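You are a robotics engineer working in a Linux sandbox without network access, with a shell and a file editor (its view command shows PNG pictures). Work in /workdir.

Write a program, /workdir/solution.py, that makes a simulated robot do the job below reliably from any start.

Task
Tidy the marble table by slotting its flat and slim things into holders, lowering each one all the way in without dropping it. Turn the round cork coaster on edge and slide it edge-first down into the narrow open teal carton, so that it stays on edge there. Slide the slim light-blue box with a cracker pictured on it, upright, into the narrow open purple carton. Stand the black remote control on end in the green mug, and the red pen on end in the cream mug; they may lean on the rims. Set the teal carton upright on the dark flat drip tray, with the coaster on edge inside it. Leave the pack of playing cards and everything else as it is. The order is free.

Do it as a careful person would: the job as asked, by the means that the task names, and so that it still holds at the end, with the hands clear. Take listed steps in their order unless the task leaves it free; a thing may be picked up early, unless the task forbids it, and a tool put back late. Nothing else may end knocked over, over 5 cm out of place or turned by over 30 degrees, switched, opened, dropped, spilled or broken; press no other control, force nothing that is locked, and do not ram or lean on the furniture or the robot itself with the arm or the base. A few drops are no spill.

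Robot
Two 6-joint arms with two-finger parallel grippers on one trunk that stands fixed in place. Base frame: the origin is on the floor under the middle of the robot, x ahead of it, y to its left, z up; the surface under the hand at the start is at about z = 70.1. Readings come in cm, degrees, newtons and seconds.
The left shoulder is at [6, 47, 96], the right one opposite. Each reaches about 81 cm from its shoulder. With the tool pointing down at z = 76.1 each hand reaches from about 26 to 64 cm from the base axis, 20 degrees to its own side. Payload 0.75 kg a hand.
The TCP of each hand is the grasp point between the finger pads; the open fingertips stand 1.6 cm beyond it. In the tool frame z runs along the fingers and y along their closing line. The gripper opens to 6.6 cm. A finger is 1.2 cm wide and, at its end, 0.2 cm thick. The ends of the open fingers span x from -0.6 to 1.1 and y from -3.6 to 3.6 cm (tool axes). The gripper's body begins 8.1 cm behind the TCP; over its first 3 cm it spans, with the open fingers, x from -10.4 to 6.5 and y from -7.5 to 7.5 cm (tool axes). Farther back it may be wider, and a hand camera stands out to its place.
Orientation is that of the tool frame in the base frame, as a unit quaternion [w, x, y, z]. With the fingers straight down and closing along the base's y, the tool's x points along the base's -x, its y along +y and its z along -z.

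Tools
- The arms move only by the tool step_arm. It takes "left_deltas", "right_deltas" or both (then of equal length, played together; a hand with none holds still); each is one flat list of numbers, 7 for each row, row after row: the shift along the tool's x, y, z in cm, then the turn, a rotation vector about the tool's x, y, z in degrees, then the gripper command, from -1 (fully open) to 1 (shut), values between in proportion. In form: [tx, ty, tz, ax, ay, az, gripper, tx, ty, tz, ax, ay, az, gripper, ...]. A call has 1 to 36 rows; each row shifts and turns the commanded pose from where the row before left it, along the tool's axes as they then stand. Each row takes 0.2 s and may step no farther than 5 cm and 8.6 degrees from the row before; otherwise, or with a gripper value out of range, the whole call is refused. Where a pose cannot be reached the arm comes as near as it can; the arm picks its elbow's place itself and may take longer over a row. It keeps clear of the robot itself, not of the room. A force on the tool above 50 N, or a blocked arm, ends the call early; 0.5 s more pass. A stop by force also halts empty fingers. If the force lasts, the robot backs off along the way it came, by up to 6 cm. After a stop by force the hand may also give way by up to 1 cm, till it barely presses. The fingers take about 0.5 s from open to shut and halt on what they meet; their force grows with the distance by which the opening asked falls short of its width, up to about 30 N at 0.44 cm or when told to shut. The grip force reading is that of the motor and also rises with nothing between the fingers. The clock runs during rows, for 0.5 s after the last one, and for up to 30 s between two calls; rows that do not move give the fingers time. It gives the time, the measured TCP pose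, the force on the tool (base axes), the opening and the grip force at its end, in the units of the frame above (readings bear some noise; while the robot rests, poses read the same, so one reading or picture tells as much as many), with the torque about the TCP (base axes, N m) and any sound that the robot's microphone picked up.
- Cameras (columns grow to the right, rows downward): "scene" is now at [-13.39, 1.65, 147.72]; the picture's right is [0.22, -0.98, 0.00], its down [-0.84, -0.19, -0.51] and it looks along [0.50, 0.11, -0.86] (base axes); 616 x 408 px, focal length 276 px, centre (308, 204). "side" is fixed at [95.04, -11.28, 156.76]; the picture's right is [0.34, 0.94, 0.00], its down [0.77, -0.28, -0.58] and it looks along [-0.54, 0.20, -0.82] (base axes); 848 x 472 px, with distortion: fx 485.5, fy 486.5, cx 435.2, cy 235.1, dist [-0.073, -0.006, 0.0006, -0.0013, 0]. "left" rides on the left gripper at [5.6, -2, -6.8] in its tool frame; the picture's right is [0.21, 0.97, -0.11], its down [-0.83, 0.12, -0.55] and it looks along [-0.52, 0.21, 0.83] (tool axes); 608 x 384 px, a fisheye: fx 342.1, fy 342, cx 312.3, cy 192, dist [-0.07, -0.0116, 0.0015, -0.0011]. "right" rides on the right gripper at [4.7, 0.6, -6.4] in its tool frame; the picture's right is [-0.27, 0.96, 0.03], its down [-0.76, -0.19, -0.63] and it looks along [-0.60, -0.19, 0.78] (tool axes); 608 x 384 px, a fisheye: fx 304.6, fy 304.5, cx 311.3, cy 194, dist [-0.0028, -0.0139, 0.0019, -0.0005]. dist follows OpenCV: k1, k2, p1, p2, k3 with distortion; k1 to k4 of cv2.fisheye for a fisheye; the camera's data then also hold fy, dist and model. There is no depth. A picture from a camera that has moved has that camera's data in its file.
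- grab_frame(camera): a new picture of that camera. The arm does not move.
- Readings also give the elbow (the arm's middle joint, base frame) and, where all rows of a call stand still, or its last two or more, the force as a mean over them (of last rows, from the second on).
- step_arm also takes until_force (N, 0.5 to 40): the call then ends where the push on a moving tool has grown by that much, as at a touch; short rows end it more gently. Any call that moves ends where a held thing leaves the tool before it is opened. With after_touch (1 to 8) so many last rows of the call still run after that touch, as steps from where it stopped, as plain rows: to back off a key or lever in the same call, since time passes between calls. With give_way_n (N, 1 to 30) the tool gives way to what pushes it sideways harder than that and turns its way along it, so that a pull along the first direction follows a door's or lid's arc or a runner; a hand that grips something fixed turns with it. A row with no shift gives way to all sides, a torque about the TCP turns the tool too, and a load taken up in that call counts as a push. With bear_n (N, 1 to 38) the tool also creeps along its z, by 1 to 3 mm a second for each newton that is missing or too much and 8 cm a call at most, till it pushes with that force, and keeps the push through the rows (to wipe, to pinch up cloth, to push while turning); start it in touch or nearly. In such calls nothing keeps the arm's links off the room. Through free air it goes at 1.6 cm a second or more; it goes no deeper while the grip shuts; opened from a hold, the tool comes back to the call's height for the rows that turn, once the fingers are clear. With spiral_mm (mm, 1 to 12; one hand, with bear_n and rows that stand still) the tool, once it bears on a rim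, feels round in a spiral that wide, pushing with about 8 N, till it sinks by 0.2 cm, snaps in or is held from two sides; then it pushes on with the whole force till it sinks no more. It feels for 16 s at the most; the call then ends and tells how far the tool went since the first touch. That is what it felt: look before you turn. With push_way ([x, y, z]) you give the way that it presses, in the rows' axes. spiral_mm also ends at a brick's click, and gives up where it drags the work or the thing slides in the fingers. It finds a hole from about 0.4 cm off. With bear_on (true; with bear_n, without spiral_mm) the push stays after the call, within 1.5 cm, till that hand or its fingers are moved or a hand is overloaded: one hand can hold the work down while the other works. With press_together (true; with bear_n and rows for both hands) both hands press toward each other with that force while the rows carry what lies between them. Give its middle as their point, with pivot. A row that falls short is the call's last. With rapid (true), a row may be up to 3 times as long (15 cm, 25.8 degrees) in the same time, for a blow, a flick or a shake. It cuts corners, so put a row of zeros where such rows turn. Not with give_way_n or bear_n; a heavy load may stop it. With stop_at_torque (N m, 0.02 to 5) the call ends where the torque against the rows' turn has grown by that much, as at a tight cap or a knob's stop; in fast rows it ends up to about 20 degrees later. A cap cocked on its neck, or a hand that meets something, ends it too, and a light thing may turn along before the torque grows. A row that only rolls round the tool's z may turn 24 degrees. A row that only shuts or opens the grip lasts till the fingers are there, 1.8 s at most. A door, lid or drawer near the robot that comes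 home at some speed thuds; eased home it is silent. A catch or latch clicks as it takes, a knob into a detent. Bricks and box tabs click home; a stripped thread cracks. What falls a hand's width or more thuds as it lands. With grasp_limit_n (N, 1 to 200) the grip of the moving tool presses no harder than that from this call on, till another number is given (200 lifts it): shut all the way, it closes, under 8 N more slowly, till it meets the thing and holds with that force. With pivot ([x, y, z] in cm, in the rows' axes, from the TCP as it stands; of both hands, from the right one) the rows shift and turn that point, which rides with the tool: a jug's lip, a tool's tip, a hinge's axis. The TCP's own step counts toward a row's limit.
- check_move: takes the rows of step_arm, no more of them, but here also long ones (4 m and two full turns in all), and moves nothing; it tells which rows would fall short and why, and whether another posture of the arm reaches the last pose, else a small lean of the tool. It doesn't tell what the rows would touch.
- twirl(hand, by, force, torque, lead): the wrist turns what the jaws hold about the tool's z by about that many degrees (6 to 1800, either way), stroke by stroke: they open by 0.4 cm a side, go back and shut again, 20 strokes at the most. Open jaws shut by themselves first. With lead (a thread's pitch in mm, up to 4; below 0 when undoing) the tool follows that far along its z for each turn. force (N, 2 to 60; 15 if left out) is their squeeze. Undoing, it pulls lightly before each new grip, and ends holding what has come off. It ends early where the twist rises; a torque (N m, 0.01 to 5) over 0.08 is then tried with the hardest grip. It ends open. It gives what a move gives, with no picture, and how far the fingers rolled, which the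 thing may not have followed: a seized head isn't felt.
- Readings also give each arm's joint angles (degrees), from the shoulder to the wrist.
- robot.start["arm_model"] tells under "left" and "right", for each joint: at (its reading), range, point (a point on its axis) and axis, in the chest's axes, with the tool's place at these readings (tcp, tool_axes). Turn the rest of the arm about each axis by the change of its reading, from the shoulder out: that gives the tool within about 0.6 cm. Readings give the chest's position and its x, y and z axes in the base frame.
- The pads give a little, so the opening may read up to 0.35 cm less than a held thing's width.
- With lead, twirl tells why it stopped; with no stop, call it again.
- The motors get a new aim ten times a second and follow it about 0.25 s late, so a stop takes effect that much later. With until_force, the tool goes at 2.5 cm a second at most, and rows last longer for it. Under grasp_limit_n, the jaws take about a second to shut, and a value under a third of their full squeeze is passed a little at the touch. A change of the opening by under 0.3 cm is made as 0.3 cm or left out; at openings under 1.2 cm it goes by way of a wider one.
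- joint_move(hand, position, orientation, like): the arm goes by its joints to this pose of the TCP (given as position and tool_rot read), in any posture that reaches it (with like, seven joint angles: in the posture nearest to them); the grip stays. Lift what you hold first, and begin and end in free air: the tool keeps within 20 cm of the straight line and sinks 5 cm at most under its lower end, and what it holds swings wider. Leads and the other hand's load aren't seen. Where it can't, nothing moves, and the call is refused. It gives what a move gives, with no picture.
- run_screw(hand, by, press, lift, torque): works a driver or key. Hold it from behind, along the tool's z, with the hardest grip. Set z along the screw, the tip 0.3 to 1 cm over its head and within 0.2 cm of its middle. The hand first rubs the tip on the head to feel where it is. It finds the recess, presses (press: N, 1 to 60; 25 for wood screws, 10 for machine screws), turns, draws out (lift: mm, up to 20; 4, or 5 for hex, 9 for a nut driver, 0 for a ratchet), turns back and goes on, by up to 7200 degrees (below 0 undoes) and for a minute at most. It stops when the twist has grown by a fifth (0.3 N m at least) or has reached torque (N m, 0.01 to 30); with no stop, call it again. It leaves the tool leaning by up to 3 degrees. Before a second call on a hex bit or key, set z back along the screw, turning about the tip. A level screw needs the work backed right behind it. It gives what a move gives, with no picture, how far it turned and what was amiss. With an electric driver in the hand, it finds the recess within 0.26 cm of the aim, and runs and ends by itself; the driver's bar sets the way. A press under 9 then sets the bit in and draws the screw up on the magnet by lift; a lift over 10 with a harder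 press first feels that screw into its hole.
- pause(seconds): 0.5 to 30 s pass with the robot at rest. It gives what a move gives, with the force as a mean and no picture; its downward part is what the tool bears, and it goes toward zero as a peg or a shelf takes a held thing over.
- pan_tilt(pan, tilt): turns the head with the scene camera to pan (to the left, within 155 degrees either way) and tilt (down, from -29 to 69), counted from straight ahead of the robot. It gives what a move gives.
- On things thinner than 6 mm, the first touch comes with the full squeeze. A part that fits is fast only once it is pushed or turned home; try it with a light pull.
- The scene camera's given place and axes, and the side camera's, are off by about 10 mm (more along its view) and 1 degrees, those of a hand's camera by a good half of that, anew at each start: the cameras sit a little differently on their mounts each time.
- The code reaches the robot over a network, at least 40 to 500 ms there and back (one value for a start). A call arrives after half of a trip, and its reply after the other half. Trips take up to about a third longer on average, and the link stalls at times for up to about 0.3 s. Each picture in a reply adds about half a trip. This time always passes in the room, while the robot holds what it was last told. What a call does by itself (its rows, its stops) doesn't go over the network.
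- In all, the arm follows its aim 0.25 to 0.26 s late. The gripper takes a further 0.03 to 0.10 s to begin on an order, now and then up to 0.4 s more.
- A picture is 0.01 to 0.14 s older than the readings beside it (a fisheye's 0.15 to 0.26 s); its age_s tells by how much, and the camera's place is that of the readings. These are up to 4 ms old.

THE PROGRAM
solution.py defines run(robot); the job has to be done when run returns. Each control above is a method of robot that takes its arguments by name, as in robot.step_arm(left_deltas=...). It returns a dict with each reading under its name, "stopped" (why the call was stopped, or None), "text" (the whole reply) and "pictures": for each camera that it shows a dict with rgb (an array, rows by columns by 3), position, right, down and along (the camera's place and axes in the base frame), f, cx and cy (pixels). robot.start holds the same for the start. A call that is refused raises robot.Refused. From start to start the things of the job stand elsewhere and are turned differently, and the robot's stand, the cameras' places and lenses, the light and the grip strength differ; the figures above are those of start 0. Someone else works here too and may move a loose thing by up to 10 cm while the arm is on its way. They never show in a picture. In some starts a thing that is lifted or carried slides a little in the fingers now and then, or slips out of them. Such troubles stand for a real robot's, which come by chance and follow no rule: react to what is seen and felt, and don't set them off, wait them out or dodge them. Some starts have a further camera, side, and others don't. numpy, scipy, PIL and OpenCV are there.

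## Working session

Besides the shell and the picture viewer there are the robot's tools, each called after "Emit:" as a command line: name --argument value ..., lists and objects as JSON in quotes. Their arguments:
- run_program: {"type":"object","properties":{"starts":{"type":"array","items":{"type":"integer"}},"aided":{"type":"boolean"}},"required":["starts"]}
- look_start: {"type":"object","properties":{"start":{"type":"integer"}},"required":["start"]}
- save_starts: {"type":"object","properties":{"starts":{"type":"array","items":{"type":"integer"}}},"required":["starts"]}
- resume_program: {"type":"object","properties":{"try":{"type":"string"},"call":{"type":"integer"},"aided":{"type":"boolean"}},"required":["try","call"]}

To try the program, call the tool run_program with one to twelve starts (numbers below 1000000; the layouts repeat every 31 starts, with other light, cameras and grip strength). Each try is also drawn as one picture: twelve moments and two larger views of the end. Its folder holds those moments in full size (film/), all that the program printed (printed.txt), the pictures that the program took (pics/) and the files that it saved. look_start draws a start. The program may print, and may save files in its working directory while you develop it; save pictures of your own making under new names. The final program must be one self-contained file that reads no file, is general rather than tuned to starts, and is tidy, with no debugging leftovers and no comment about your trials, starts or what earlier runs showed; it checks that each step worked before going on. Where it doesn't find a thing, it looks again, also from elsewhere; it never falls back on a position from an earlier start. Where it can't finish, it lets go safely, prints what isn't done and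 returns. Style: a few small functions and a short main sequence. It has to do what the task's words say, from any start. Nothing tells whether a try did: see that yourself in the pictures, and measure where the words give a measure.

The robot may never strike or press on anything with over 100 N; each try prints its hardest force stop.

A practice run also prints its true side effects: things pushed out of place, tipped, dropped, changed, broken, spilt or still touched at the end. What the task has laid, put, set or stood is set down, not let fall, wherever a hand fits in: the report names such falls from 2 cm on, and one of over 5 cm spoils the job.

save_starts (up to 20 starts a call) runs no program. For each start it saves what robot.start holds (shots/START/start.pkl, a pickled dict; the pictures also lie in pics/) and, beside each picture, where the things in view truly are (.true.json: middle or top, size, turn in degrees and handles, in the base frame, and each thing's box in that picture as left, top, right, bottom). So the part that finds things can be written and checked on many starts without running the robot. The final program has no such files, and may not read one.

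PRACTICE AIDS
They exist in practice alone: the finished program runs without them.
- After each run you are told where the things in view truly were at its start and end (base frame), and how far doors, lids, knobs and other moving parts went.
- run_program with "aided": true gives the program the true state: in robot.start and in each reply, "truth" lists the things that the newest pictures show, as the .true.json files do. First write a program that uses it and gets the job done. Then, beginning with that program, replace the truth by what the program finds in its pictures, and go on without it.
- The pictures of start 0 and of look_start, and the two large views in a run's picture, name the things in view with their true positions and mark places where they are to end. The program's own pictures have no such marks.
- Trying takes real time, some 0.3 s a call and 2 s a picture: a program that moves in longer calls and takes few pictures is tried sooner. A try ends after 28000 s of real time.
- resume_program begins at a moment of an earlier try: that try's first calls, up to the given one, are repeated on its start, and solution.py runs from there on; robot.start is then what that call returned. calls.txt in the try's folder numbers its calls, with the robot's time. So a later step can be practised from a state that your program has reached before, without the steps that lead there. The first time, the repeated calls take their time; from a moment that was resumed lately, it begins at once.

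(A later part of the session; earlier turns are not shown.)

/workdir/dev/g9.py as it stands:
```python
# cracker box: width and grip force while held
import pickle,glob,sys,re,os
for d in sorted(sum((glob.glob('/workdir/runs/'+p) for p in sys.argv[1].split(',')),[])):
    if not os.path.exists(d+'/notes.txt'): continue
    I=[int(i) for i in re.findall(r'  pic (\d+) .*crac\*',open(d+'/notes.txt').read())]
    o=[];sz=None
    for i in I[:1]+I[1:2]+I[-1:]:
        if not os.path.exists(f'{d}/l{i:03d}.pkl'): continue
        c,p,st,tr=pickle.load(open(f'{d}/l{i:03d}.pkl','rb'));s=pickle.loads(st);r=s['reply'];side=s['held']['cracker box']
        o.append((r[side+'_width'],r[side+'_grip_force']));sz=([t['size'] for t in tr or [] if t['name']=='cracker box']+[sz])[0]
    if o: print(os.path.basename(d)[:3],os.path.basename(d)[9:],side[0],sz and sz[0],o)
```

Emit:
run_program --starts '[54,86,113,114,115,116,117,118,119,120,121,122]' --aided true

```text
start 54: the program ran to its end; ended at 595 s after 303 calls; force stops 0; side effects: none; picture: runs/031_start54/film.png
truly, at the start (base frame, cm): remote control middle [22.8, -10.0, 71.6], turned -7.0 degrees; mug top [29.9, -33.0, 71.5], turned -162.0 degrees; pen middle [24.9, 11.5, 71.3], turned 70.0 degrees; mug top [52.3, -12.2, 71.5], turned 18.0 degrees; coaster middle [39.5, 25.9, 78.8], turned -91.0 degrees; tea carton top [37.7, 10.8, 71.1], turned 64.0 degrees; cracker box middle [37.8, 37.1, 77.2], turned 12.0 degrees; tea carton top [39.5, 25.9, 71.1], turned -1.0 degrees; peppermint tea box middle [37.7, 10.8, 74.6], turned 64.0 degrees; drip tray middle [63.8, 11.8, 71.5], turned -171.0 degrees; pack of cards middle [37.5, -7.0, 81.1], turned -91.0 degrees; mug middle [40.7,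 -7.1, 75.5], turned -1.0 degrees; berry tea box middle [39.5, 25.9, 74.6], turned -1.0 degrees; mug middle [54.0, -11.6, 75.5], turned 18.0 degrees; mug middle [28.2, -33.5, 75.5], turned -162.0 degrees; embossed glass middle [66.2, 31.3, 75.8], turned -30.0 degrees
truly, at the end (base frame, cm): remote control middle [30.1, -33.1, 80.2], turned 26.0 degrees; mug top [29.9, -33.0, 71.5], turned -162.0 degrees; pen middle [51.9, -10.0, 78.2], turned 93.0 degrees; mug top [52.3, -12.2, 71.5], turned 18.0 degrees; coaster middle [64.5, 11.4, 76.3], turned -1.0 degrees; tea carton top [63.1, 11.6, 71.4], turned -3.0 degrees; cracker box middle [39.3, 25.6, 77.5], turned 90.0 degrees; peppermint tea box middle [63.1, 11.6, 74.9], turned -3.0 degrees; drip tray middle [63.8, 11.8, 71.5], turned -171.0 degrees; embossed glass middle [50.1, 62.5, 75.8], turned -88.0 degrees
truly, parts that move: tea box flap turns from 0 (shut) to 160 (open) degrees: 79.9 at the start, 79.9 to 79.9 on the way, 79.9 at the end
Setback: the remote does not show where it should.

start 86: the program ran to its end; ended at 715 s after 318 calls; force stops 0; side effects: none; picture: runs/031_start86/film.png
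truly, at the start (base frame, cm): remote control middle [24.8, -5.6, 72.3], turned 174.0 degrees; mug top [33.1, -33.6, 72.1], turned -116.0 degrees; pen middle [39.4, 3.5, 71.9], turned 2.0 degrees; mug top [53.8, -9.2, 72.1], turned -14.0 degrees; coaster middle [43.6, 27.7, 79.3], turned -97.0 degrees; tea carton top [33.4, 15.1, 71.7], turned -92.0 degrees; cracker box middle [32.2, 49.3, 77.8], turned 16.0 degrees; tea carton top [43.6, 27.7, 71.7], turned -7.0 degrees; peppermint tea box middle [33.4, 15.1, 75.2], turned -92.0 degrees; drip tray middle [65.7, 12.2, 72.2], turned 82.0 degrees; pack of cards middle [38.2, -4.8, 81.9], turned -97.0 degrees; mug middle [41.4, -5.2, 76.2], turned -7.0 degrees; mug middle [55.5, -9.6, 76.2], turned -14.0 degrees; berry tea box middle [43.6, 27.7, 75.2], turned -7.0 degrees; embossed glass middle [59.6, 46.9, 76.5], turned -65.0 degrees; embossed glass middle [54.7, 58.5, 76.5], turned -40.0 degrees
truly, at the end (base frame, cm): remote control middle [32.9, -34.0, 80.9], turned 162.0 degrees; mug top [33.1, -33.6, 72.1], turned -116.0 degrees; pen middle [53.7, -8.4, 77.9], turned -89.0 degrees; coaster middle [65.4, 10.0, 76.1], turned -179.0 degrees; tea carton top [65.3, 10.3, 72.0], turned -73.0 degrees; cracker box middle [43.5, 28.1, 78.1], turned -96.0 degrees; peppermint tea box middle [65.3, 10.3, 75.5], turned -73.0 degrees; drip tray middle [65.7, 12.2, 72.2], turned 82.0 degrees
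Setback: the remote has been moved.

start 113: the program ran to its end; ended at 551 s after 275 calls; force stops 0; side effects: none; picture: runs/031_start113/film.png
truly, at the start (base frame, cm): remote control middle [33.9, -13.3, 70.9], turned 13.0 degrees; mug top [40.6, -32.7, 70.7], turned 102.0 degrees; pen middle [32.9, 3.9, 70.5], turned -156.0 degrees; mug top [60.6, -11.5, 70.7], turned -1.0 degrees; coaster middle [42.0, 27.9, 78.1], turned -84.0 degrees; tea carton top [48.2, 11.9, 70.3], turned -30.0 degrees; cracker box middle [38.5, 47.3, 76.5], turned 96.0 degrees; tea carton top [42.0, 27.9, 70.3], turned 6.0 degrees; peppermint tea box middle [48.2, 11.9, 73.9], turned -30.0 degrees; drip tray middle [67.4, 18.8, 70.8], turned -83.0 degrees; pack of cards middle [44.2, -5.0, 80.4], turned -84.0 degrees; berry tea box middle [42.0, 27.9, 73.9], turned 6.0 degrees; mug middle [47.4, -4.7, 74.8], turned 6.0 degrees; embossed glass middle [51.5, 43.4, 75.4], turned -60.0 degrees; embossed glass middle [62.0, 38.0, 75.4], turned 63.0 degrees; mug middle [40.2, -31.0, 74.8], turned 102.0 degrees
truly, at the end (base frame, cm): remote control middle [40.4, -32.2, 79.5], turned 27.0 degrees; mug top [40.6, -32.7, 70.7], turned 102.0 degrees; pen middle [61.4, -10.7, 76.5], turned 52.0 degrees; coaster middle [64.3, 19.9, 75.3], turned 162.0 degrees; tea carton top [65.7, 20.2, 70.6], turned -82.0 degrees; cracker box middle [42.2, 28.3, 76.8], turned 97.0 degrees; peppermint tea box middle [65.7, 20.2, 74.2], turned -82.0 degrees; drip tray middle [67.4, 18.8, 70.8], turned -83.0 degrees; embossed glass middle [46.5, 66.1, 75.4], turned -114.0 degrees
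truly, parts that move: bottle flip cap turns from 0 (shut) to 150 (open) degrees: 128 at the start, 128 to 128 on the way, 128 at the end

start 114: the program ran to its end; ended at 650 s after 287 calls; force stops 0; side effects: none; picture: runs/031_start114/film.png
truly, at the start (base frame, cm): remote control middle [27.6, -17.2, 70.7], turned -1.0 degrees; pen middle [30.7, -4.5, 70.3], turned 167.0 degrees; mug top [58.1, -23.5, 70.5], turned 177.0 degrees; coaster middle [41.9, 20.0, 77.8], turned -93.0 degrees; tea carton top [40.2, 5.5, 70.1], turned 93.0 degrees; cracker box middle [34.7, 44.3, 76.2], turned -38.0 degrees; tea carton top [41.9, 20.0, 70.1], turned -3.0 degrees; peppermint tea box middle [40.2, 5.5, 73.6], turned 93.0 degrees; drip tray middle [59.6, 6.7, 70.6], turned -85.0 degrees; pack of cards middle [38.5, -12.8, 80.3], turned -93.0 degrees; berry tea box middle [41.9, 20.0, 73.6], turned -3.0 degrees; mug middle [41.8, -13.0, 74.6], turned -3.0 degrees; mug middle [40.6, -28.5, 74.6], turned -100.0 degrees; embossed glass middle [55.9, 34.1, 74.6], turned 3.0 degrees; embossed glass middle [65.5, 26.8, 74.6], turned -2.0 degrees; mug middle [56.3, -23.4, 74.6], turned 177.0 degrees
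truly, at the end (base frame, cm): remote control middle [41.2, -26.6, 79.3], turned 143.0 degrees; pen middle [58.9, -23.3, 76.5], turned 39.0 degrees; mug top [58.1, -23.5, 70.5], turned 177.0 degrees; coaster middle [54.9, 10.1, 75.0], turned -147.0 degrees; tea carton top [56.3, 9.9, 70.4], turned 95.0 degrees; cracker box middle [41.8, 19.5, 76.5], turned -94.0 degrees; tea carton top [41.6, 19.6, 70.1], turned -4.0 degrees; peppermint tea box middle [56.3, 9.9, 73.9], turned 95.0 degrees; drip tray middle [59.6, 6.7, 70.6], turned -85.0 degrees

start 115: the program ran to its end; ended at 552 s after 268 calls; force stops 0; side effects: none; picture: runs/031_start115/film.png
truly, at the start (base frame, cm): remote control middle [27.3, -14.6, 71.3], turned 175.0 degrees; mug top [43.5, -37.4, 71.1], turned 19.0 degrees; pen middle [29.8, 15.1, 70.9], turned -73.0 degrees; coaster middle [40.6, 23.7, 78.2], turned -87.0 degrees; tea carton top [39.0, 6.1, 70.7], turned -78.0 degrees; cracker box middle [42.6, 34.3, 76.7], turned 162.0 degrees; tea carton top [40.6, 23.7, 70.7], turned 3.0 degrees; peppermint tea box middle [39.0, 6.1, 74.2], turned -78.0 degrees; drip tray middle [64.9, 12.6, 71.2], turned -146.0 degrees; pack of cards middle [41.0, -9.4, 80.9], turned -87.0 degrees; mug middle [44.3, -9.2, 75.2], turned 3.0 degrees; berry tea box middle [40.6, 23.7, 74.2], turned 3.0 degrees; mug middle [58.7, -11.0, 75.2], turned 123.0 degrees; mug middle [45.2, -36.8, 75.2], turned 19.0 degrees; embossed glass middle [56.4, 40.9, 75.8], turned -6.0 degrees; embossed glass middle [63.6, 33.1, 75.8], turned 15.0 degrees
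truly, at the end (base frame, cm): remote control middle [44.0, -38.9, 79.2], turned -161.0 degrees; mug top [43.5, -37.4, 71.1], turned 19.0 degrees; pen middle [59.9, -13.4, 77.0], turned -79.0 degrees; coaster middle [62.3, 11.5, 75.8], turned -167.0 degrees; tea carton top [63.9, 12.1, 71.0], turned 9.0 degrees; cracker box middle [40.4, 23.5, 77.0], turned -86.0 degrees; tea carton top [40.6, 23.6, 70.7], turned 3.0 degrees; peppermint tea box middle [63.9, 12.1, 74.5], turned 9.0 degrees; drip tray middle [64.9, 12.6, 71.2], turned -146.0 degrees; embossed glass middle [46.2, 61.6, 75.8], turned -59.0 degrees

start 116: the program ran to its end; ended at 617 s after 297 calls; force stops 0; side effects: none; picture: runs/031_start116/film.png
truly, at the start (base frame, cm): remote control middle [22.8, -10.0, 71.6], turned -7.0 degrees; mug top [29.9, -33.0, 71.5], turned -162.0 degrees; pen middle [24.9, 11.5, 71.3], turned 70.0 degrees; mug top [52.3, -12.2, 71.5], turned 18.0 degrees; coaster middle [39.5, 25.9, 78.8], turned -91.0 degrees; tea carton top [37.7, 10.8, 71.1], turned 64.0 degrees; cracker box middle [37.8, 37.1, 77.2], turned 12.0 degrees; tea carton top [39.5, 25.9, 71.1], turned -1.0 degrees; peppermint tea box middle [37.7, 10.8, 74.6], turned 64.0 degrees; drip tray middle [63.8, 11.8, 71.5], turned -171.0 degrees; pack of cards middle [37.5, -7.0, 81.1], turned -91.0 degrees; berry tea box middle [39.5, 25.9, 74.6], turned -1.0 degrees; mug middle [40.7, -7.1, 75.5], turned -1.0 degrees; embossed glass middle [57.7, 50.0, 75.8], turned 36.0 degrees; embossed glass middle [66.2, 31.3, 75.8], turned -30.0 degrees; mug middle [54.0, -11.6, 75.5], turned 18.0 degrees
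truly, at the end (base frame, cm): remote control middle [28.8, -31.5, 79.9], turned -142.0 degrees; mug top [29.9, -32.9, 71.5], turned -162.0 degrees; pen middle [50.9, -10.2, 78.2], turned 130.0 degrees; coaster middle [63.1, 11.3, 76.3], turned -3.0 degrees; tea carton top [63.2, 11.4, 71.4], turned -2.0 degrees; cracker box middle [39.5, 26.2, 77.5], turned -90.0 degrees; peppermint tea box middle [63.2, 11.4, 74.9], turned -2.0 degrees; drip tray middle [63.8, 11.8, 71.5], turned -171.0 degrees; embossed glass middle [50.1, 62.6, 75.8], turned -88.0 degrees
truly, parts that move: tea box flap turns from 0 (shut) to 160 (open) degrees: 79.9 at the start, 79.9 to 79.9 on the way, 79.9 at the end
Setback: the remote does not show where it should.

start 117: the program ran to its end; ended at 591 s after 287 calls; force stops 0; side effects: crackers box broken; picture: runs/031_start117/film.png
truly, at the start (base frame, cm): remote control middle [24.8, -5.6, 72.3], turned 174.0 degrees; mug top [33.1, -33.6, 72.1], turned -116.0 degrees; pen middle [39.4, 3.5, 71.9], turned 2.0 degrees; mug top [53.8, -9.2, 72.1], turned -14.0 degrees; coaster middle [43.6, 27.7, 79.3], turned -97.0 degrees; tea carton top [33.4, 15.1, 71.7], turned -92.0 degrees; cracker box middle [32.2, 49.3, 77.8], turned 16.0 degrees; tea carton top [43.6, 27.7, 71.7], turned -7.0 degrees; peppermint tea box middle [33.4, 15.1, 75.2], turned -92.0 degrees; drip tray middle [65.7, 12.2, 72.2], turned 82.0 degrees; pack of cards middle [38.2, -4.8, 81.9], turned -97.0 degrees; mug middle [41.4, -5.2, 76.2], turned -7.0 degrees; berry tea box middle [43.6, 27.7, 75.2], turned -7.0 degrees; mug middle [55.5, -9.6, 76.2], turned -14.0 degrees; mug middle [32.3, -35.2, 76.2], turned -116.0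 degrees; embossed glass middle [59.6, 46.9, 76.5], turned -65.0 degrees
truly, at the end (base frame, cm): remote control middle [33.1, -34.1, 80.9], turned -156.0 degrees; mug top [33.1, -33.6, 72.1], turned -116.0 degrees; pen middle [53.7, -8.4, 78.0], turned -97.0 degrees; mug top [53.8, -9.2, 72.1], turned -14.0 degrees; coaster middle [65.5, 9.2, 76.9], turned 105.0 degrees; tea carton top [65.4, 10.7, 72.0], turned -74.0 degrees; cracker box middle [43.4, 27.6, 78.1], turned 82.0 degrees; peppermint tea box middle [65.4, 10.7, 75.5], turned -74.0 degrees; drip tray middle [65.7, 12.2, 72.2], turned 82.0 degrees

start 118: the program ran to its end; ended at 566 s after 265 calls; force stops 0; side effects: none; picture: runs/031_start118/film.png
truly, at the start (base frame, cm): remote control middle [28.7, -8.3, 72.1], turned 2.0 degrees; mug top [32.5, -30.0, 71.9], turned -60.0 degrees; pen middle [27.2, 17.1, 71.7], turned 104.0 degrees; mug top [59.4, -11.1, 71.9], turned 100.0 degrees; coaster middle [43.8, 27.4, 79.0], turned -91.0 degrees; tea carton top [44.9, 11.1, 71.5], turned -113.0 degrees; cracker box middle [46.2, 39.7, 77.5], turned 81.0 degrees; tea carton top [43.8, 27.4, 71.5], turned -1.0 degrees; peppermint tea box middle [44.9, 11.1, 75.0], turned -113.0 degrees; drip tray middle [65.4, 16.2, 72.0], turned 80.0 degrees; pack of cards middle [41.8, -5.6, 81.7], turned -91.0 degrees; berry tea box middle [43.8, 27.4, 75.0], turned -1.0 degrees; mug middle [45.1, -5.6, 76.0], turned -1.0 degrees; mug middle [33.4, -31.6, 76.0], turned -60.0 degrees; embossed glass middle [63.0, 46.1, 76.6], turned -32.0 degrees; mug middle [59.1, -9.3, 76.0], turned 100.0 degrees
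truly, at the end (base frame, cm): remote control middle [33.0, -30.0, 80.7], turned 176.0 degrees; mug top [32.5, -30.0, 71.9], turned -60.0 degrees; pen middle [59.7, -11.8, 77.8], turned 117.0 degrees; mug top [59.4, -11.1, 71.9], turned 100.0 degrees; coaster middle [65.5, 13.5, 76.6], turned -64.0 degrees; tea carton top [65.1, 14.7, 71.8], turned -64.0 degrees; cracker box middle [43.9, 27.3, 77.7], turned 89.0 degrees; peppermint tea box middle [65.1, 14.7, 75.3], turned -64.0 degrees; drip tray middle [65.4, 16.2, 72.0], turned 80.0 degrees

start 119: the program ran to its end; ended at 793 s after 405 calls; force stops 0; side effects: crackers box broken; picture: runs/031_start119/film.png
truly, at the start (base frame, cm): remote control middle [28.2, -46.7, 71.4], turned -179.0 degrees; mug top [32.8, -68.0, 71.2], turned -27.0 degrees; pen middle [30.1, -28.7, 71.0], turned 42.0 degrees; mug top [56.9, -51.9, 71.2], turned 98.0 degrees; coaster middle [41.5, -11.1, 78.2], turned -92.0 degrees; tea carton top [42.1, -26.9, 70.8], turned -73.0 degrees; cracker box middle [31.2, 8.9, 76.7], turned -126.0 degrees; tea carton top [41.5, -11.1, 70.8], turned -2.0 degrees; peppermint tea box middle [42.1, -26.9, 74.2], turned -73.0 degrees; drip tray middle [67.9, -23.1, 71.3], turned -178.0 degrees; pack of cards middle [38.6, -44.0, 80.9], turned -92.0 degrees; berry tea box middle [41.5, -11.1, 74.2], turned -2.0 degrees; mug middle [41.9, -44.1, 75.3], turned -2.0 degrees; embossed glass middle [55.5, 9.8, 75.6], turned 2.0 degrees; mug middle [34.4, -68.8, 75.3], turned -27.0 degrees; mug middle [56.6, -50.2, 75.3], turned 98.0 degrees
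truly, at the end (base frame, cm): remote control middle [33.2, -68.1, 80.0], turned 134.0 degrees; mug top [32.8, -68.0, 71.2], turned -27.0 degrees; pen middle [56.5, -51.0, 77.1], turned 96.0 degrees; mug top [56.9, -51.9, 71.2], turned 98.0 degrees; coaster middle [67.4, -21.5, 75.6], turned 149.0 degrees; tea carton top [68.0, -22.9, 71.1], turned -178.0 degrees; cracker box middle [41.6, -10.6, 77.0], turned -94.0 degrees; tea carton top [41.4, -11.1, 70.8], turned -3.0 degrees; peppermint tea box middle [68.0, -22.9, 74.5], turned -178.0 degrees; drip tray middle [67.9, -23.1, 71.3], turned -178.0 degrees; mug middle [34.4, -68.8, 75.3], turned -27.0 degrees; pack of cards middle [38.6, -44.0, 80.9], turned -92.0 degrees
truly, parts that move: tea box flap turns from 0 (shut) to 160 (open) degrees: 80 at the start, 80 to 80 on the way, 80 at the end
Setback: the teal carton or the load has shifted.
Setback: the left arm stopped: stopped in row 2 (left hand): the held thing left the tool; the commanded pose is now the measured one.

start 120: the program ran to its end; ended at 549 s after 280 calls; force stops 0; side effects: none; picture: runs/031_start120/film.png
truly, at the start (base frame, cm): remote control middle [31.8, -16.2, 71.3], turned -7.0 degrees; pen middle [35.3, 8.0, 70.9], turned 118.0 degrees; coaster middle [44.8, 22.2, 78.3], turned -91.0 degrees; cracker box middle [46.1, 41.9, 76.8], turned -36.0 degrees; tea carton top [44.8, 22.2, 70.7], turned -1.0 degrees; peppermint tea box middle [47.2, 8.6, 74.2], turned 76.0 degrees; drip tray middle [63.1, 9.5, 71.2], turned -94.0 degrees; pack of cards middle [42.7, -10.8, 80.9], turned -91.0 degrees; berry tea box middle [44.8, 22.2, 74.2], turned -1.0 degrees; mug middle [46.0, -10.8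, 75.2], turned -1.0 degrees; embossed glass middle [59.6, 34.9, 75.4], turned 1.0 degrees; mug middle [59.0, -14.6, 75.2], turned 156.0 degrees; embossed glass middle [68.5, 28.6, 75.4], turned 41.0 degrees; mug middle [43.6, -38.0, 75.2], turned -133.0 degrees; embossed glass middle [56.9, 53.0, 75.4], turned -134.0 degrees
truly, at the end (base frame, cm): remote control middle [44.6, -38.2, 79.2], turned -7.0 degrees; pen middle [59.8, -15.6, 77.0], turned 34.0 degrees; coaster middle [64.9, 11.8, 75.7], turned 41.0 degrees; tea carton top [63.2, 11.3, 71.0], turned 98.0 degrees; cracker box middle [44.7, 22.7, 77.1], turned 90.0 degrees; peppermint tea box middle [63.2, 11.3, 74.5], turned 98.0 degrees; drip tray middle [63.1, 9.4, 71.2], turned -94.0 degrees
Setback: the teal carton or the load has shifted.

start 121: the program ran to its end; ended at 606 s after 276 calls; force stops 0; side effects: none; picture: runs/031_start121/film.png
truly, at the start (base frame, cm): remote control middle [33.8, -18.7, 71.9], turned -173.0 degrees; mug top [39.5, -34.0, 71.8], turned 170.0 degrees; pen middle [28.4, -0.8, 71.6], turned -94.0 degrees; coaster middle [44.2, 21.1, 78.9], turned -87.0 degrees; tea carton top [35.6, 7.1, 71.4], turned -89.0 degrees; cracker box middle [41.6, 34.5, 77.3], turned 149.0 degrees; tea carton top [44.2, 21.1, 71.4], turned 3.0 degrees; peppermint tea box middle [35.6, 7.1, 74.8], turned -89.0 degrees; drip tray middle [63.8, 10.6, 71.8], turned -89.0 degrees; berry tea box middle [44.2, 21.1, 74.8], turned 3.0 degrees; pack of cards middle [44.5, -11.9, 81.5], turned -87.0 degrees; mug middle [47.8, -11.7, 75.8], turned 3.0 degrees; embossed glass middle [57.0, 39.9, 76.5], turned 4.0 degrees; embossed glass middle [65.3,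 32.1, 76.5], turned 47.0 degrees; mug middle [37.8, -33.7, 75.8], turned 170.0 degrees; embossed glass middle [52.4, 51.2, 76.5], turned -136.0 degrees
truly, at the end (base frame, cm): remote control middle [40.0, -32.3, 79.8], turned -12.0 degrees; mug top [39.6, -33.8, 71.8], turned 170.0 degrees; pen middle [61.1, -17.9, 77.6], turned 30.0 degrees; coaster middle [63.4, 12.9, 76.5], turned 103.0 degrees; tea carton top [63.5, 12.1, 71.7], turned -76.0 degrees; cracker box middle [43.5, 21.0, 77.6], turned -87.0 degrees; tea carton top [44.2, 21.1, 71.4], turned 3.0 degrees; peppermint tea box middle [63.5, 12.1, 75.1], turned -76.0 degrees; drip tray middle [63.8, 10.6, 71.8], turned -89.0 degrees

start 122: the program ran to its end; ended at 686 s after 355 calls; force stops 0; side effects: crackers box broken; picture: runs/031_start122/film.png
truly, at the start (base frame, cm): remote control middle [33.4, -23.8, 72.3], turned -63.0 degrees; mug top [35.1, -37.6, 72.1], turned -10.0 degrees; pen middle [27.6, 2.5, 71.9], turned 67.0 degrees; mug top [55.1, -13.2, 72.1], turned 134.0 degrees; coaster middle [37.6, 23.2, 79.0], turned -90.0 degrees; tea carton top [39.8, 7.2, 71.7], turned 41.0 degrees; cracker box middle [25.9, 42.5, 77.5], turned 48.0 degrees; tea carton top [37.6, 23.2, 71.7], turned 0.0 degrees; peppermint tea box middle [39.8, 7.2, 75.1], turned 41.0 degrees; drip tray middle [59.9, 10.4, 72.2], turned -88.0 degrees; pack of cards middle [35.9, -9.7, 81.9], turned -90.0 degrees; berry tea box middle [37.6, 23.2, 75.1], turned 0.0 degrees; mug middle [39.2, -9.8, 76.2], turned 0.0 degrees; embossed glass middle [50.0, 38.8, 76.8], turned 14.0 degrees; mug middle [53.9, -11.9, 76.2], turned 134.0 degrees; embossed glass middle [60.3,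 31.5, 76.8], turned -13.0 degrees
truly, at the end (base frame, cm): remote control middle [35.7, -36.2, 80.2], turned 154.0 degrees; mug top [35.1, -37.6, 72.1], turned -10.0 degrees; pen middle [54.9, -12.3, 78.0], turned 106.0 degrees; mug top [55.1, -13.2, 72.1], turned 134.0 degrees; coaster middle [59.0, 12.7, 76.7], turned 92.0 degrees; tea carton top [58.6, 11.9, 72.0], turned 92.0 degrees; cracker box middle [37.5, 22.8, 77.8], turned -86.0 degrees; peppermint tea box middle [58.6, 11.9, 75.4], turned 92.0 degrees; drip tray middle [60.0, 10.4, 72.2], turned -88.0 degrees; embossed glass middle [49.9, 53.4, 76.8], turned -80.0 degrees
Setback: the left arm stopped: stopped in row 2 (left hand): the held thing left the tool; the commanded pose is now the measured one.
Setback: the left arm stopped: stopped in row 2 (left hand): the held thing left the tool; the commanded pose is now the measured one.
```

```bash
cd /workdir && export OMP_NUM_THREADS=1; python3 dev/g9.py '031*'; for r in 117 119 122; do sed -n '/> pick cracker/,/> slot_in/p' runs/031_start$r/notes.txt | grep -A3 -E "SETB|confirm" | grep -E "SETB|w 3\.|w 4\.|pic.*crac\*" | cut -c1-110 | head -8; done; awk '{print}' runs/031_start117/calls.txt | sed -n '118,150p' | tr '\n' ';'; grep -n "pic 4[4-9]" runs/031_start117/notes.txt | cut -c1-60
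```

```text
031 113 l 4.0 [(3.94, 2.2), (3.94, 2.6), (3.94, 2.3)]
031 114 l 3.9 [(3.82, 2.4), (3.82, 2.5), (3.82, 3.5)]
031 115 l 3.8 [(3.72, 3.4), (3.72, 2.8), (3.72, 3.4)]
031 116 l 4.0 [(3.86, 3.9), (3.86, 4.2), (3.86, 3.8)]
031 117 l 3.9 [(3.38, 1.0), (3.38, 1.1), (3.38, 1.3)]
031 118 l 3.8 [(3.69, 2.8), (3.69, 1.5), (3.69, 2.4)]
031 119 r 3.8 [(3.27, 3.9), (3.25, 3.4), (3.25, 3.7)]
031 120 l 3.9 [(3.87, 3.2), (3.87, 1.9), (3.87, 2.8)]
031 121 l 3.8 [(3.66, 3.3), (3.66, 2.6), (3.66, 2.9)]
031 122 l 3.7 [(2.96, 3.5), (2.96, 2.9), (2.96, 3.5)]
031 54 l 4.0 [(3.89, 2.3), (3.89, 2.7), (3.89, 3.1)]
031 86 l 3.9 [(3.76, 2.2), (3.76, 2.2), (3.76, 2.7)]
         move l 1 to [  4.   3. 137.  -0.  42.  77.] miss [-0.05  0.04 -0.  ] w 3.38
  pic 48 l 326 crac*   T:[0.  0.  4.9] err [ 0.3  0.  -0.4] tilt 0 z71.4
! SETBACK pick the left arm stopped: stopped in row 2 (left hand): the held thing left the tool; the commanded
         move l 17 to [-57.  23.  81.   3.  76. -21.] miss [-0.13  0.07 -0.2 ] w 3.59
         move l 1 to [-57.  33.  91.   3.  56. -20.] miss [-0.04  0.12 -0.28] w 3.27
  pic 63 l 405 crac*   T:[ 0.1 -0.   4.6] err [ 0.5 -0.  -0.2] tilt 0 z70.5
         move r 1 to [  57.   47.   62.    6.   68. -123.] miss [-0.09 -0.13 -0.1 ] w 3.25
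  pic 72 r 511 crac* purp   T:[0.8 0.1 4.7] err [ 0.6  0.1 -0.4] tilt 2 z70.5
! SETBACK pick the left arm stopped: stopped in row 2 (left hand): the held thing left the tool; the commanded
         move l 17 to [ -3. -36. 144. -11.  60.  42.] miss [ 0.19 -0.11 -0.03] w 3.55
! SETBACK pick the left arm stopped: stopped in row 2 (left hand): the held thing left the tool; the commanded
         move l 18 to [ -13.  -27.  137.   -0.   69. -153.] miss [-0.07 -0.09 -0.13] w 3.24
  pic 56 l 427 crac*   T:[ 0.4 -0.2  4.8] err [ 0.6 -0.3  0.1] tilt 1 z71.4
118 252.0 s step_arm;119 255.7 s step_arm;120 255.8 s grab_frame;121 265.1 s step_arm;122 266.8 s step_arm;123 274.5 s step_arm;124 274.7 s grab_frame;125 277.0 s step_arm;126 278.6 s step_arm;127 278.8 s grab_frame;128 281.4 s step_arm;129 282.4 s step_arm;130 283.5 s step_arm;131 284.5 s step_arm;132 284.6 s grab_frame;133 286.4 s step_arm;134 288.9 s step_arm;135 289.1 s grab_frame;136 291.2 s step_arm;137 292.5 s step_arm;138 293.5 s step_arm;139 294.6 s step_arm;140 295.6 s step_arm;141 296.7 s step_arm;142 297.7 s step_arm;143 299.3 s step_arm;144 300.8 s step_arm;145 302.1 s step_arm;146 303.1 s step_arm;147 304.7 s step_arm;148 305.7 s step_arm;149 307.0 s step_arm;150 308.0 s step_arm;139:  pic 44 l 274 crac purp teal crea remo pen tray  
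142:  pic 45 l 279 crac purp remo pen tray  
148:  pic 46 l 284 crac purp remo pen tray  
152:  pic 47 l 289 crac purp remo  
155:  pic 48 l 326 crac*   T:[0.  0.  4.9] err [ 0.3  0.  -0
158:  pic 49 l 332 crac* tray   T:[ 0.  -0.   5.1] err [ 0.3
```

```bash
cd /workdir && grep -n -B3 "SETBACK" runs/031_start122/notes.txt | cut -c1-60 | head -4; awk '$2>215 && $2<345' runs/031_start122/calls.txt | grep -A1 grab | tr '\n' ';'
```

```text
144-         move l 8 to [ -3. -13. 159. -24.  23.  58.] mis
145-  pic 47 l 288 coas crac purp teal tray  
146-confirm cracker box True [-0. -0. -0. -0.  0. -0.] [ 0.1
147:! SETBACK pick the left arm stopped: stopped in row 2 (l
100 225.6 s grab_frame;101 226.7 s grab_frame;102 229.4 s step_arm;103 229.6 s grab_frame;104 230.6 s grab_frame;105 232.8 s step_arm;--;110 238.6 s grab_frame;111 240.3 s grab_frame;112 243.9 s step_arm;113 244.1 s grab_frame;114 245.3 s grab_frame;115 248.4 s step_arm;--;119 254.4 s grab_frame;120 263.6 s step_arm;--;124 275.4 s grab_frame;125 278.2 s step_arm;--;127 280.1 s grab_frame;128 283.0 s step_arm;129 283.1 s grab_frame;130 285.4 s step_arm;--;132 288.0 s grab_frame;133 290.5 s step_arm;--;152 322.6 s grab_frame;153 324.6 s step_arm;--;155 326.4 s grab_frame;156 328.8 s step_arm;157 329.0 s grab_frame;158 330.7 s step_arm;--;163 336.6 s grab_frame;164 338.6 s step_arm;
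```

```bash
cd /workdir && cat > solution.py <<'EOF'
import numpy as np
def run(robot):
    def mv(ws,**o):
        r=robot.step_arm(left_deltas=[x for w in ws for x in [0,0,0,0,0,0,float(1-2*w/6.6)]],**o);return r['time_s'],r['left_width'],r['left_grip_force'],(r['stopped'] or '')[:60]
    for w in np.arange(3.9,3.1,-0.05):
        mv([w+.4]*2);a=mv([w,w]);print(round(w,2),a,mv([w,w])[1:])
        if a[2]>8:break
EOF
```

```text
(no output)
```

Emit:
resume_program --try "031_start122" --call 132

```text
start 122: the program ran to its end; ended at 344 s after 48 calls; force stops 0; side effects: crackers box broken; crackers box is still touched; picture: runs/032_start122/film.png
truly, at the start (base frame, cm): remote control middle [33.4, -23.8, 72.3], turned -63.0 degrees; mug top [35.1, -37.6, 72.1], turned -10.0 degrees; pen middle [27.6, 2.5, 71.9], turned 67.0 degrees; mug top [55.1, -13.2, 72.1], turned 134.0 degrees; coaster middle [37.6, 23.2, 79.0], turned -90.0 degrees; tea carton top [39.8, 7.2, 71.7], turned 41.0 degrees; cracker box middle [25.9, 42.5, 77.5], turned 48.0 degrees; tea carton top [37.6, 23.2, 71.7], turned 0.0 degrees; peppermint tea box middle [39.8, 7.2, 75.1], turned 41.0 degrees; drip tray middle [59.9, 10.4, 72.2], turned -88.0 degrees; pack of cards middle [35.9, -9.7, 81.9], turned -90.0 degrees; berry tea box middle [37.6, 23.2, 75.1], turned 0.0 degrees; mug middle [39.2, -9.8, 76.2], turned 0.0 degrees; embossed glass middle [50.0, 38.8, 76.8], turned 14.0 degrees; mug middle [53.9, -11.9, 76.2], turned 134.0 degrees; embossed glass middle [60.3, 31.5, 76.8], turned -13.0 degrees
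truly, at the end (base frame, cm): remote control middle [33.4, -23.8, 72.3], turned -63.0 degrees; mug top [35.1, -37.6, 72.1], turned -10.0 degrees; pen middle [27.6, 2.5, 71.9], turned 67.0 degrees; mug top [55.1, -13.2, 72.1], turned 134.0 degrees; coaster middle [59.0, 12.7, 76.7], turned 92.0 degrees; tea carton top [58.6, 11.9, 72.0], turned 92.0 degrees; cracker box middle [25.9, 42.5, 77.5], turned 48.0 degrees; tea carton top [37.6, 23.2, 71.7], turned 0.0 degrees; peppermint tea box middle [58.6, 11.9, 75.4], turned 92.0 degrees; drip tray middle [60.0, 10.4, 72.2], turned -88.0 degrees; berry tea box middle [37.6, 23.2, 75.1], turned 0.0 degrees; embossed glass middle [50.0, 38.8, 76.8], turned 14.0 degrees; embossed glass middle [49.9, 53.4, 76.8], turned -80.0 degrees; embossed glass middle [60.3, 31.5, 76.8], turned -13.0 degrees; embossed glass middle [62.3, 55.5, 76.8], turned -19.0 degrees
3.9 (290.5, 3.86, 0.1, '') (3.86, 0.1, '')
3.85 (294.3, 3.86, 0.1, '') (3.86, 0.2, '')
3.8 (297.5, 3.74, 0.1, '') (3.74, 0.3, '')
3.75 (301.1, 3.74, 0.1, '') (3.74, 0.7, '')
3.7 (304.3, 3.71, 1.4, '') (3.71, 1.1, '')
3.65 (307.7, 3.67, 1.8, '') (3.67, 1.7, '')
3.6 (310.9, 3.67, 2.7, '') (3.67, 2.2, '')
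3.55 (315.6, 3.51, 0.1, 'stopped in row 2 (left hand): the held thing left the tool; ') (3.51, 0.5, '')
3.5 (319.0, 3.51, 0.1, '') (3.51, 0.0, '')
3.45 (322.1, 3.43, 0.1, '') (3.43, 0.5, '')
3.4 (325.5, 3.43, 0.3, '') (3.43, 0.1, '')
3.35 (328.8, 3.39, 1.0, '') (3.39, 1.6, '')
3.3 (331.9, 3.35, 1.9, '') (3.35, 1.7, '')
3.25 (336.1, 3.2, 0.1, 'stopped in row 2 (left hand): the held thing left the tool; ') (3.2, 0.2, '')
3.2 (339.5, 3.2, 0.0, '') (3.2, 0.3, '')
3.15 (342.7, 3.16, 0.4, '') (3.16, 1.1, '')
```

```bash
cd /workdir && cat > solution.py <<'EOF'
import numpy as np
def run(robot):
    def mv(ws,**o):
        r=robot.step_arm(left_deltas=[x for w in ws for x in [0,0,0,0,0,0,float(1-2*w/6.6)]],**o);return (r['left_width'],r['left_grip_force'])+(('STOP',) if r['stopped'] else ())
    for pre in (6.6,4.3,4.3,4.3,6.6):
        mv([pre]*2);print(pre,mv([0]*9,grasp_limit_n=1),mv([0]*3,grasp_limit_n=3.5),mv([0]*10))
    for f in (4,5,6,7,8,9,10,12): print(f,mv([0]*3,grasp_limit_n=f),end=' ')
EOF
```

```text
(no output)
```

Emit:
resume_program --try "031_start122" --call 132

```text
start 122: the program ran to its end; ended at 343 s after 28 calls; force stops 0; side effects: crackers box broken; crackers box is still touched; picture: runs/033_start122/film.png
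truly, at the start (base frame, cm): remote control middle [33.4, -23.8, 72.3], turned -63.0 degrees; mug top [35.1, -37.6, 72.1], turned -10.0 degrees; pen middle [27.6, 2.5, 71.9], turned 67.0 degrees; mug top [55.1, -13.2, 72.1], turned 134.0 degrees; coaster middle [37.6, 23.2, 79.0], turned -90.0 degrees; tea carton top [39.8, 7.2, 71.7], turned 41.0 degrees; cracker box middle [25.9, 42.5, 77.5], turned 48.0 degrees; tea carton top [37.6, 23.2, 71.7], turned 0.0 degrees; peppermint tea box middle [39.8, 7.2, 75.1], turned 41.0 degrees; drip tray middle [59.9, 10.4, 72.2], turned -88.0 degrees; pack of cards middle [35.9, -9.7, 81.9], turned -90.0 degrees; berry tea box middle [37.6, 23.2, 75.1], turned 0.0 degrees; mug middle [39.2, -9.8, 76.2], turned 0.0 degrees; embossed glass middle [50.0, 38.8, 76.8], turned 14.0 degrees; mug middle [53.9, -11.9, 76.2], turned 134.0 degrees; embossed glass middle [60.3, 31.5, 76.8], turned -13.0 degrees
truly, at the end (base frame, cm): remote control middle [33.4, -23.8, 72.3], turned -63.0 degrees; mug top [35.1, -37.6, 72.1], turned -10.0 degrees; pen middle [27.6, 2.5, 71.9], turned 67.0 degrees; mug top [55.1, -13.2, 72.1], turned 134.0 degrees; coaster middle [59.0, 12.7, 76.7], turned 92.0 degrees; tea carton top [58.6, 11.9, 72.0], turned 92.0 degrees; cracker box middle [25.8, 42.5, 77.5], turned 48.0 degrees; tea carton top [37.6, 23.2, 71.7], turned 0.0 degrees; peppermint tea box middle [58.6, 11.9, 75.4], turned 92.0 degrees; drip tray middle [60.0, 10.4, 72.2], turned -88.0 degrees; berry tea box middle [37.6, 23.2, 75.1], turned 0.0 degrees; embossed glass middle [50.0, 38.8, 76.8], turned 14.0 degrees; embossed glass middle [49.9, 53.4, 76.8], turned -80.0 degrees; embossed glass middle [60.3, 31.5, 76.8], turned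 -13.0 degrees; embossed glass middle [62.3, 55.5, 76.8], turned -19.0 degrees
6.6 (3.67, 2.1) (3.67, 2.4) (3.67, 2.8)
4.3 (3.67, 2.6) (3.67, 3.0) (3.67, 2.7)
4.3 (3.71, 1.6) (3.67, 2.6) (3.67, 2.7)
4.3 (3.67, 2.3) (3.67, 2.8) (3.67, 2.0)
6.6 (3.67, 2.3) (3.67, 2.8) (3.67, 2.8)
4 (3.63, 4.2) 5 (3.63, 4.0) 6 (3.63, 4.6) 7 (3.59, 7.2) 8 (3.59, 7.0) 9 (3.51, 7.5) 10 (3.51, 8.4) 12 (3.31, 10.0)
```

Emit:
resume_program --try "031_start117" --call 135

```text
start 117: the program ran to its end; ended at 344 s after 28 calls; force stops 0; side effects: crackers box broken; crackers box is still touched; picture: runs/034_start117/film.png
truly, at the start (base frame, cm): remote control middle [24.8, -5.6, 72.3], turned 174.0 degrees; mug top [33.1, -33.6, 72.1], turned -116.0 degrees; pen middle [39.4, 3.5, 71.9], turned 2.0 degrees; mug top [53.8, -9.2, 72.1], turned -14.0 degrees; coaster middle [43.6, 27.7, 79.3], turned -97.0 degrees; tea carton top [33.4, 15.1, 71.7], turned -92.0 degrees; cracker box middle [32.2, 49.3, 77.8], turned 16.0 degrees; tea carton top [43.6, 27.7, 71.7], turned -7.0 degrees; peppermint tea box middle [33.4, 15.1, 75.2], turned -92.0 degrees; drip tray middle [65.7, 12.2, 72.2], turned 82.0 degrees; pack of cards middle [38.2, -4.8, 81.9], turned -97.0 degrees; mug middle [41.4, -5.2, 76.2], turned -7.0 degrees; berry tea box middle [43.6, 27.7, 75.2], turned -7.0 degrees; mug middle [55.5, -9.6, 76.2], turned -14.0 degrees; mug middle [32.3, -35.2, 76.2], turned -116.0 degrees; embossed glass middle [59.6, 46.9, 76.5], turned -65.0 degrees
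truly, at the end (base frame, cm): remote control middle [24.8, -5.6, 72.3], turned 174.0 degrees; mug top [33.1, -33.6, 72.1], turned -116.0 degrees; pen middle [39.4, 3.5, 71.9], turned 2.0 degrees; mug top [53.8, -9.2, 72.1], turned -14.0 degrees; coaster middle [65.5, 9.2, 76.9], turned 105.0 degrees; tea carton top [65.4, 10.7, 72.0], turned -74.0 degrees; cracker box middle [32.1, 49.3, 77.8], turned 16.0 degrees; peppermint tea box middle [65.4, 10.7, 75.5], turned -74.0 degrees; drip tray middle [65.7, 12.2, 72.2], turned 82.0 degrees; embossed glass middle [54.7, 58.5, 76.5], turned -40.0 degrees; berry tea box middle [43.6, 27.7, 75.2], turned -7.0 degrees; embossed glass middle [59.6, 46.9, 76.5], turned -65.0 degrees; embossed glass middle [66.0, 35.8, 76.5], turned -4.0 degrees; embossed glass middle [70.2, 49.1, 76.5], turned -24.0 degrees
6.6 (3.58, 2.9) (3.58, 2.3) (3.58, 1.6)
4.3 (3.64, 1.5) (3.58, 3.1) (3.58, 2.8)
4.3 (3.64, 1.3) (3.56, 3.0) (3.56, 3.4)
4.3 (3.62, 1.9) (3.6, 2.7) (3.6, 1.9)
6.6 (3.64, 1.9) (3.58, 2.6) (3.58, 2.2)
4 (3.58, 2.7) 5 (3.55, 4.0) 6 (3.55, 4.4) 7 (3.49, 7.4) 8 (3.47, 7.1) 9 (3.47, 7.0) 10 (3.24, 7.9) 12 (3.08, 9.2)
```

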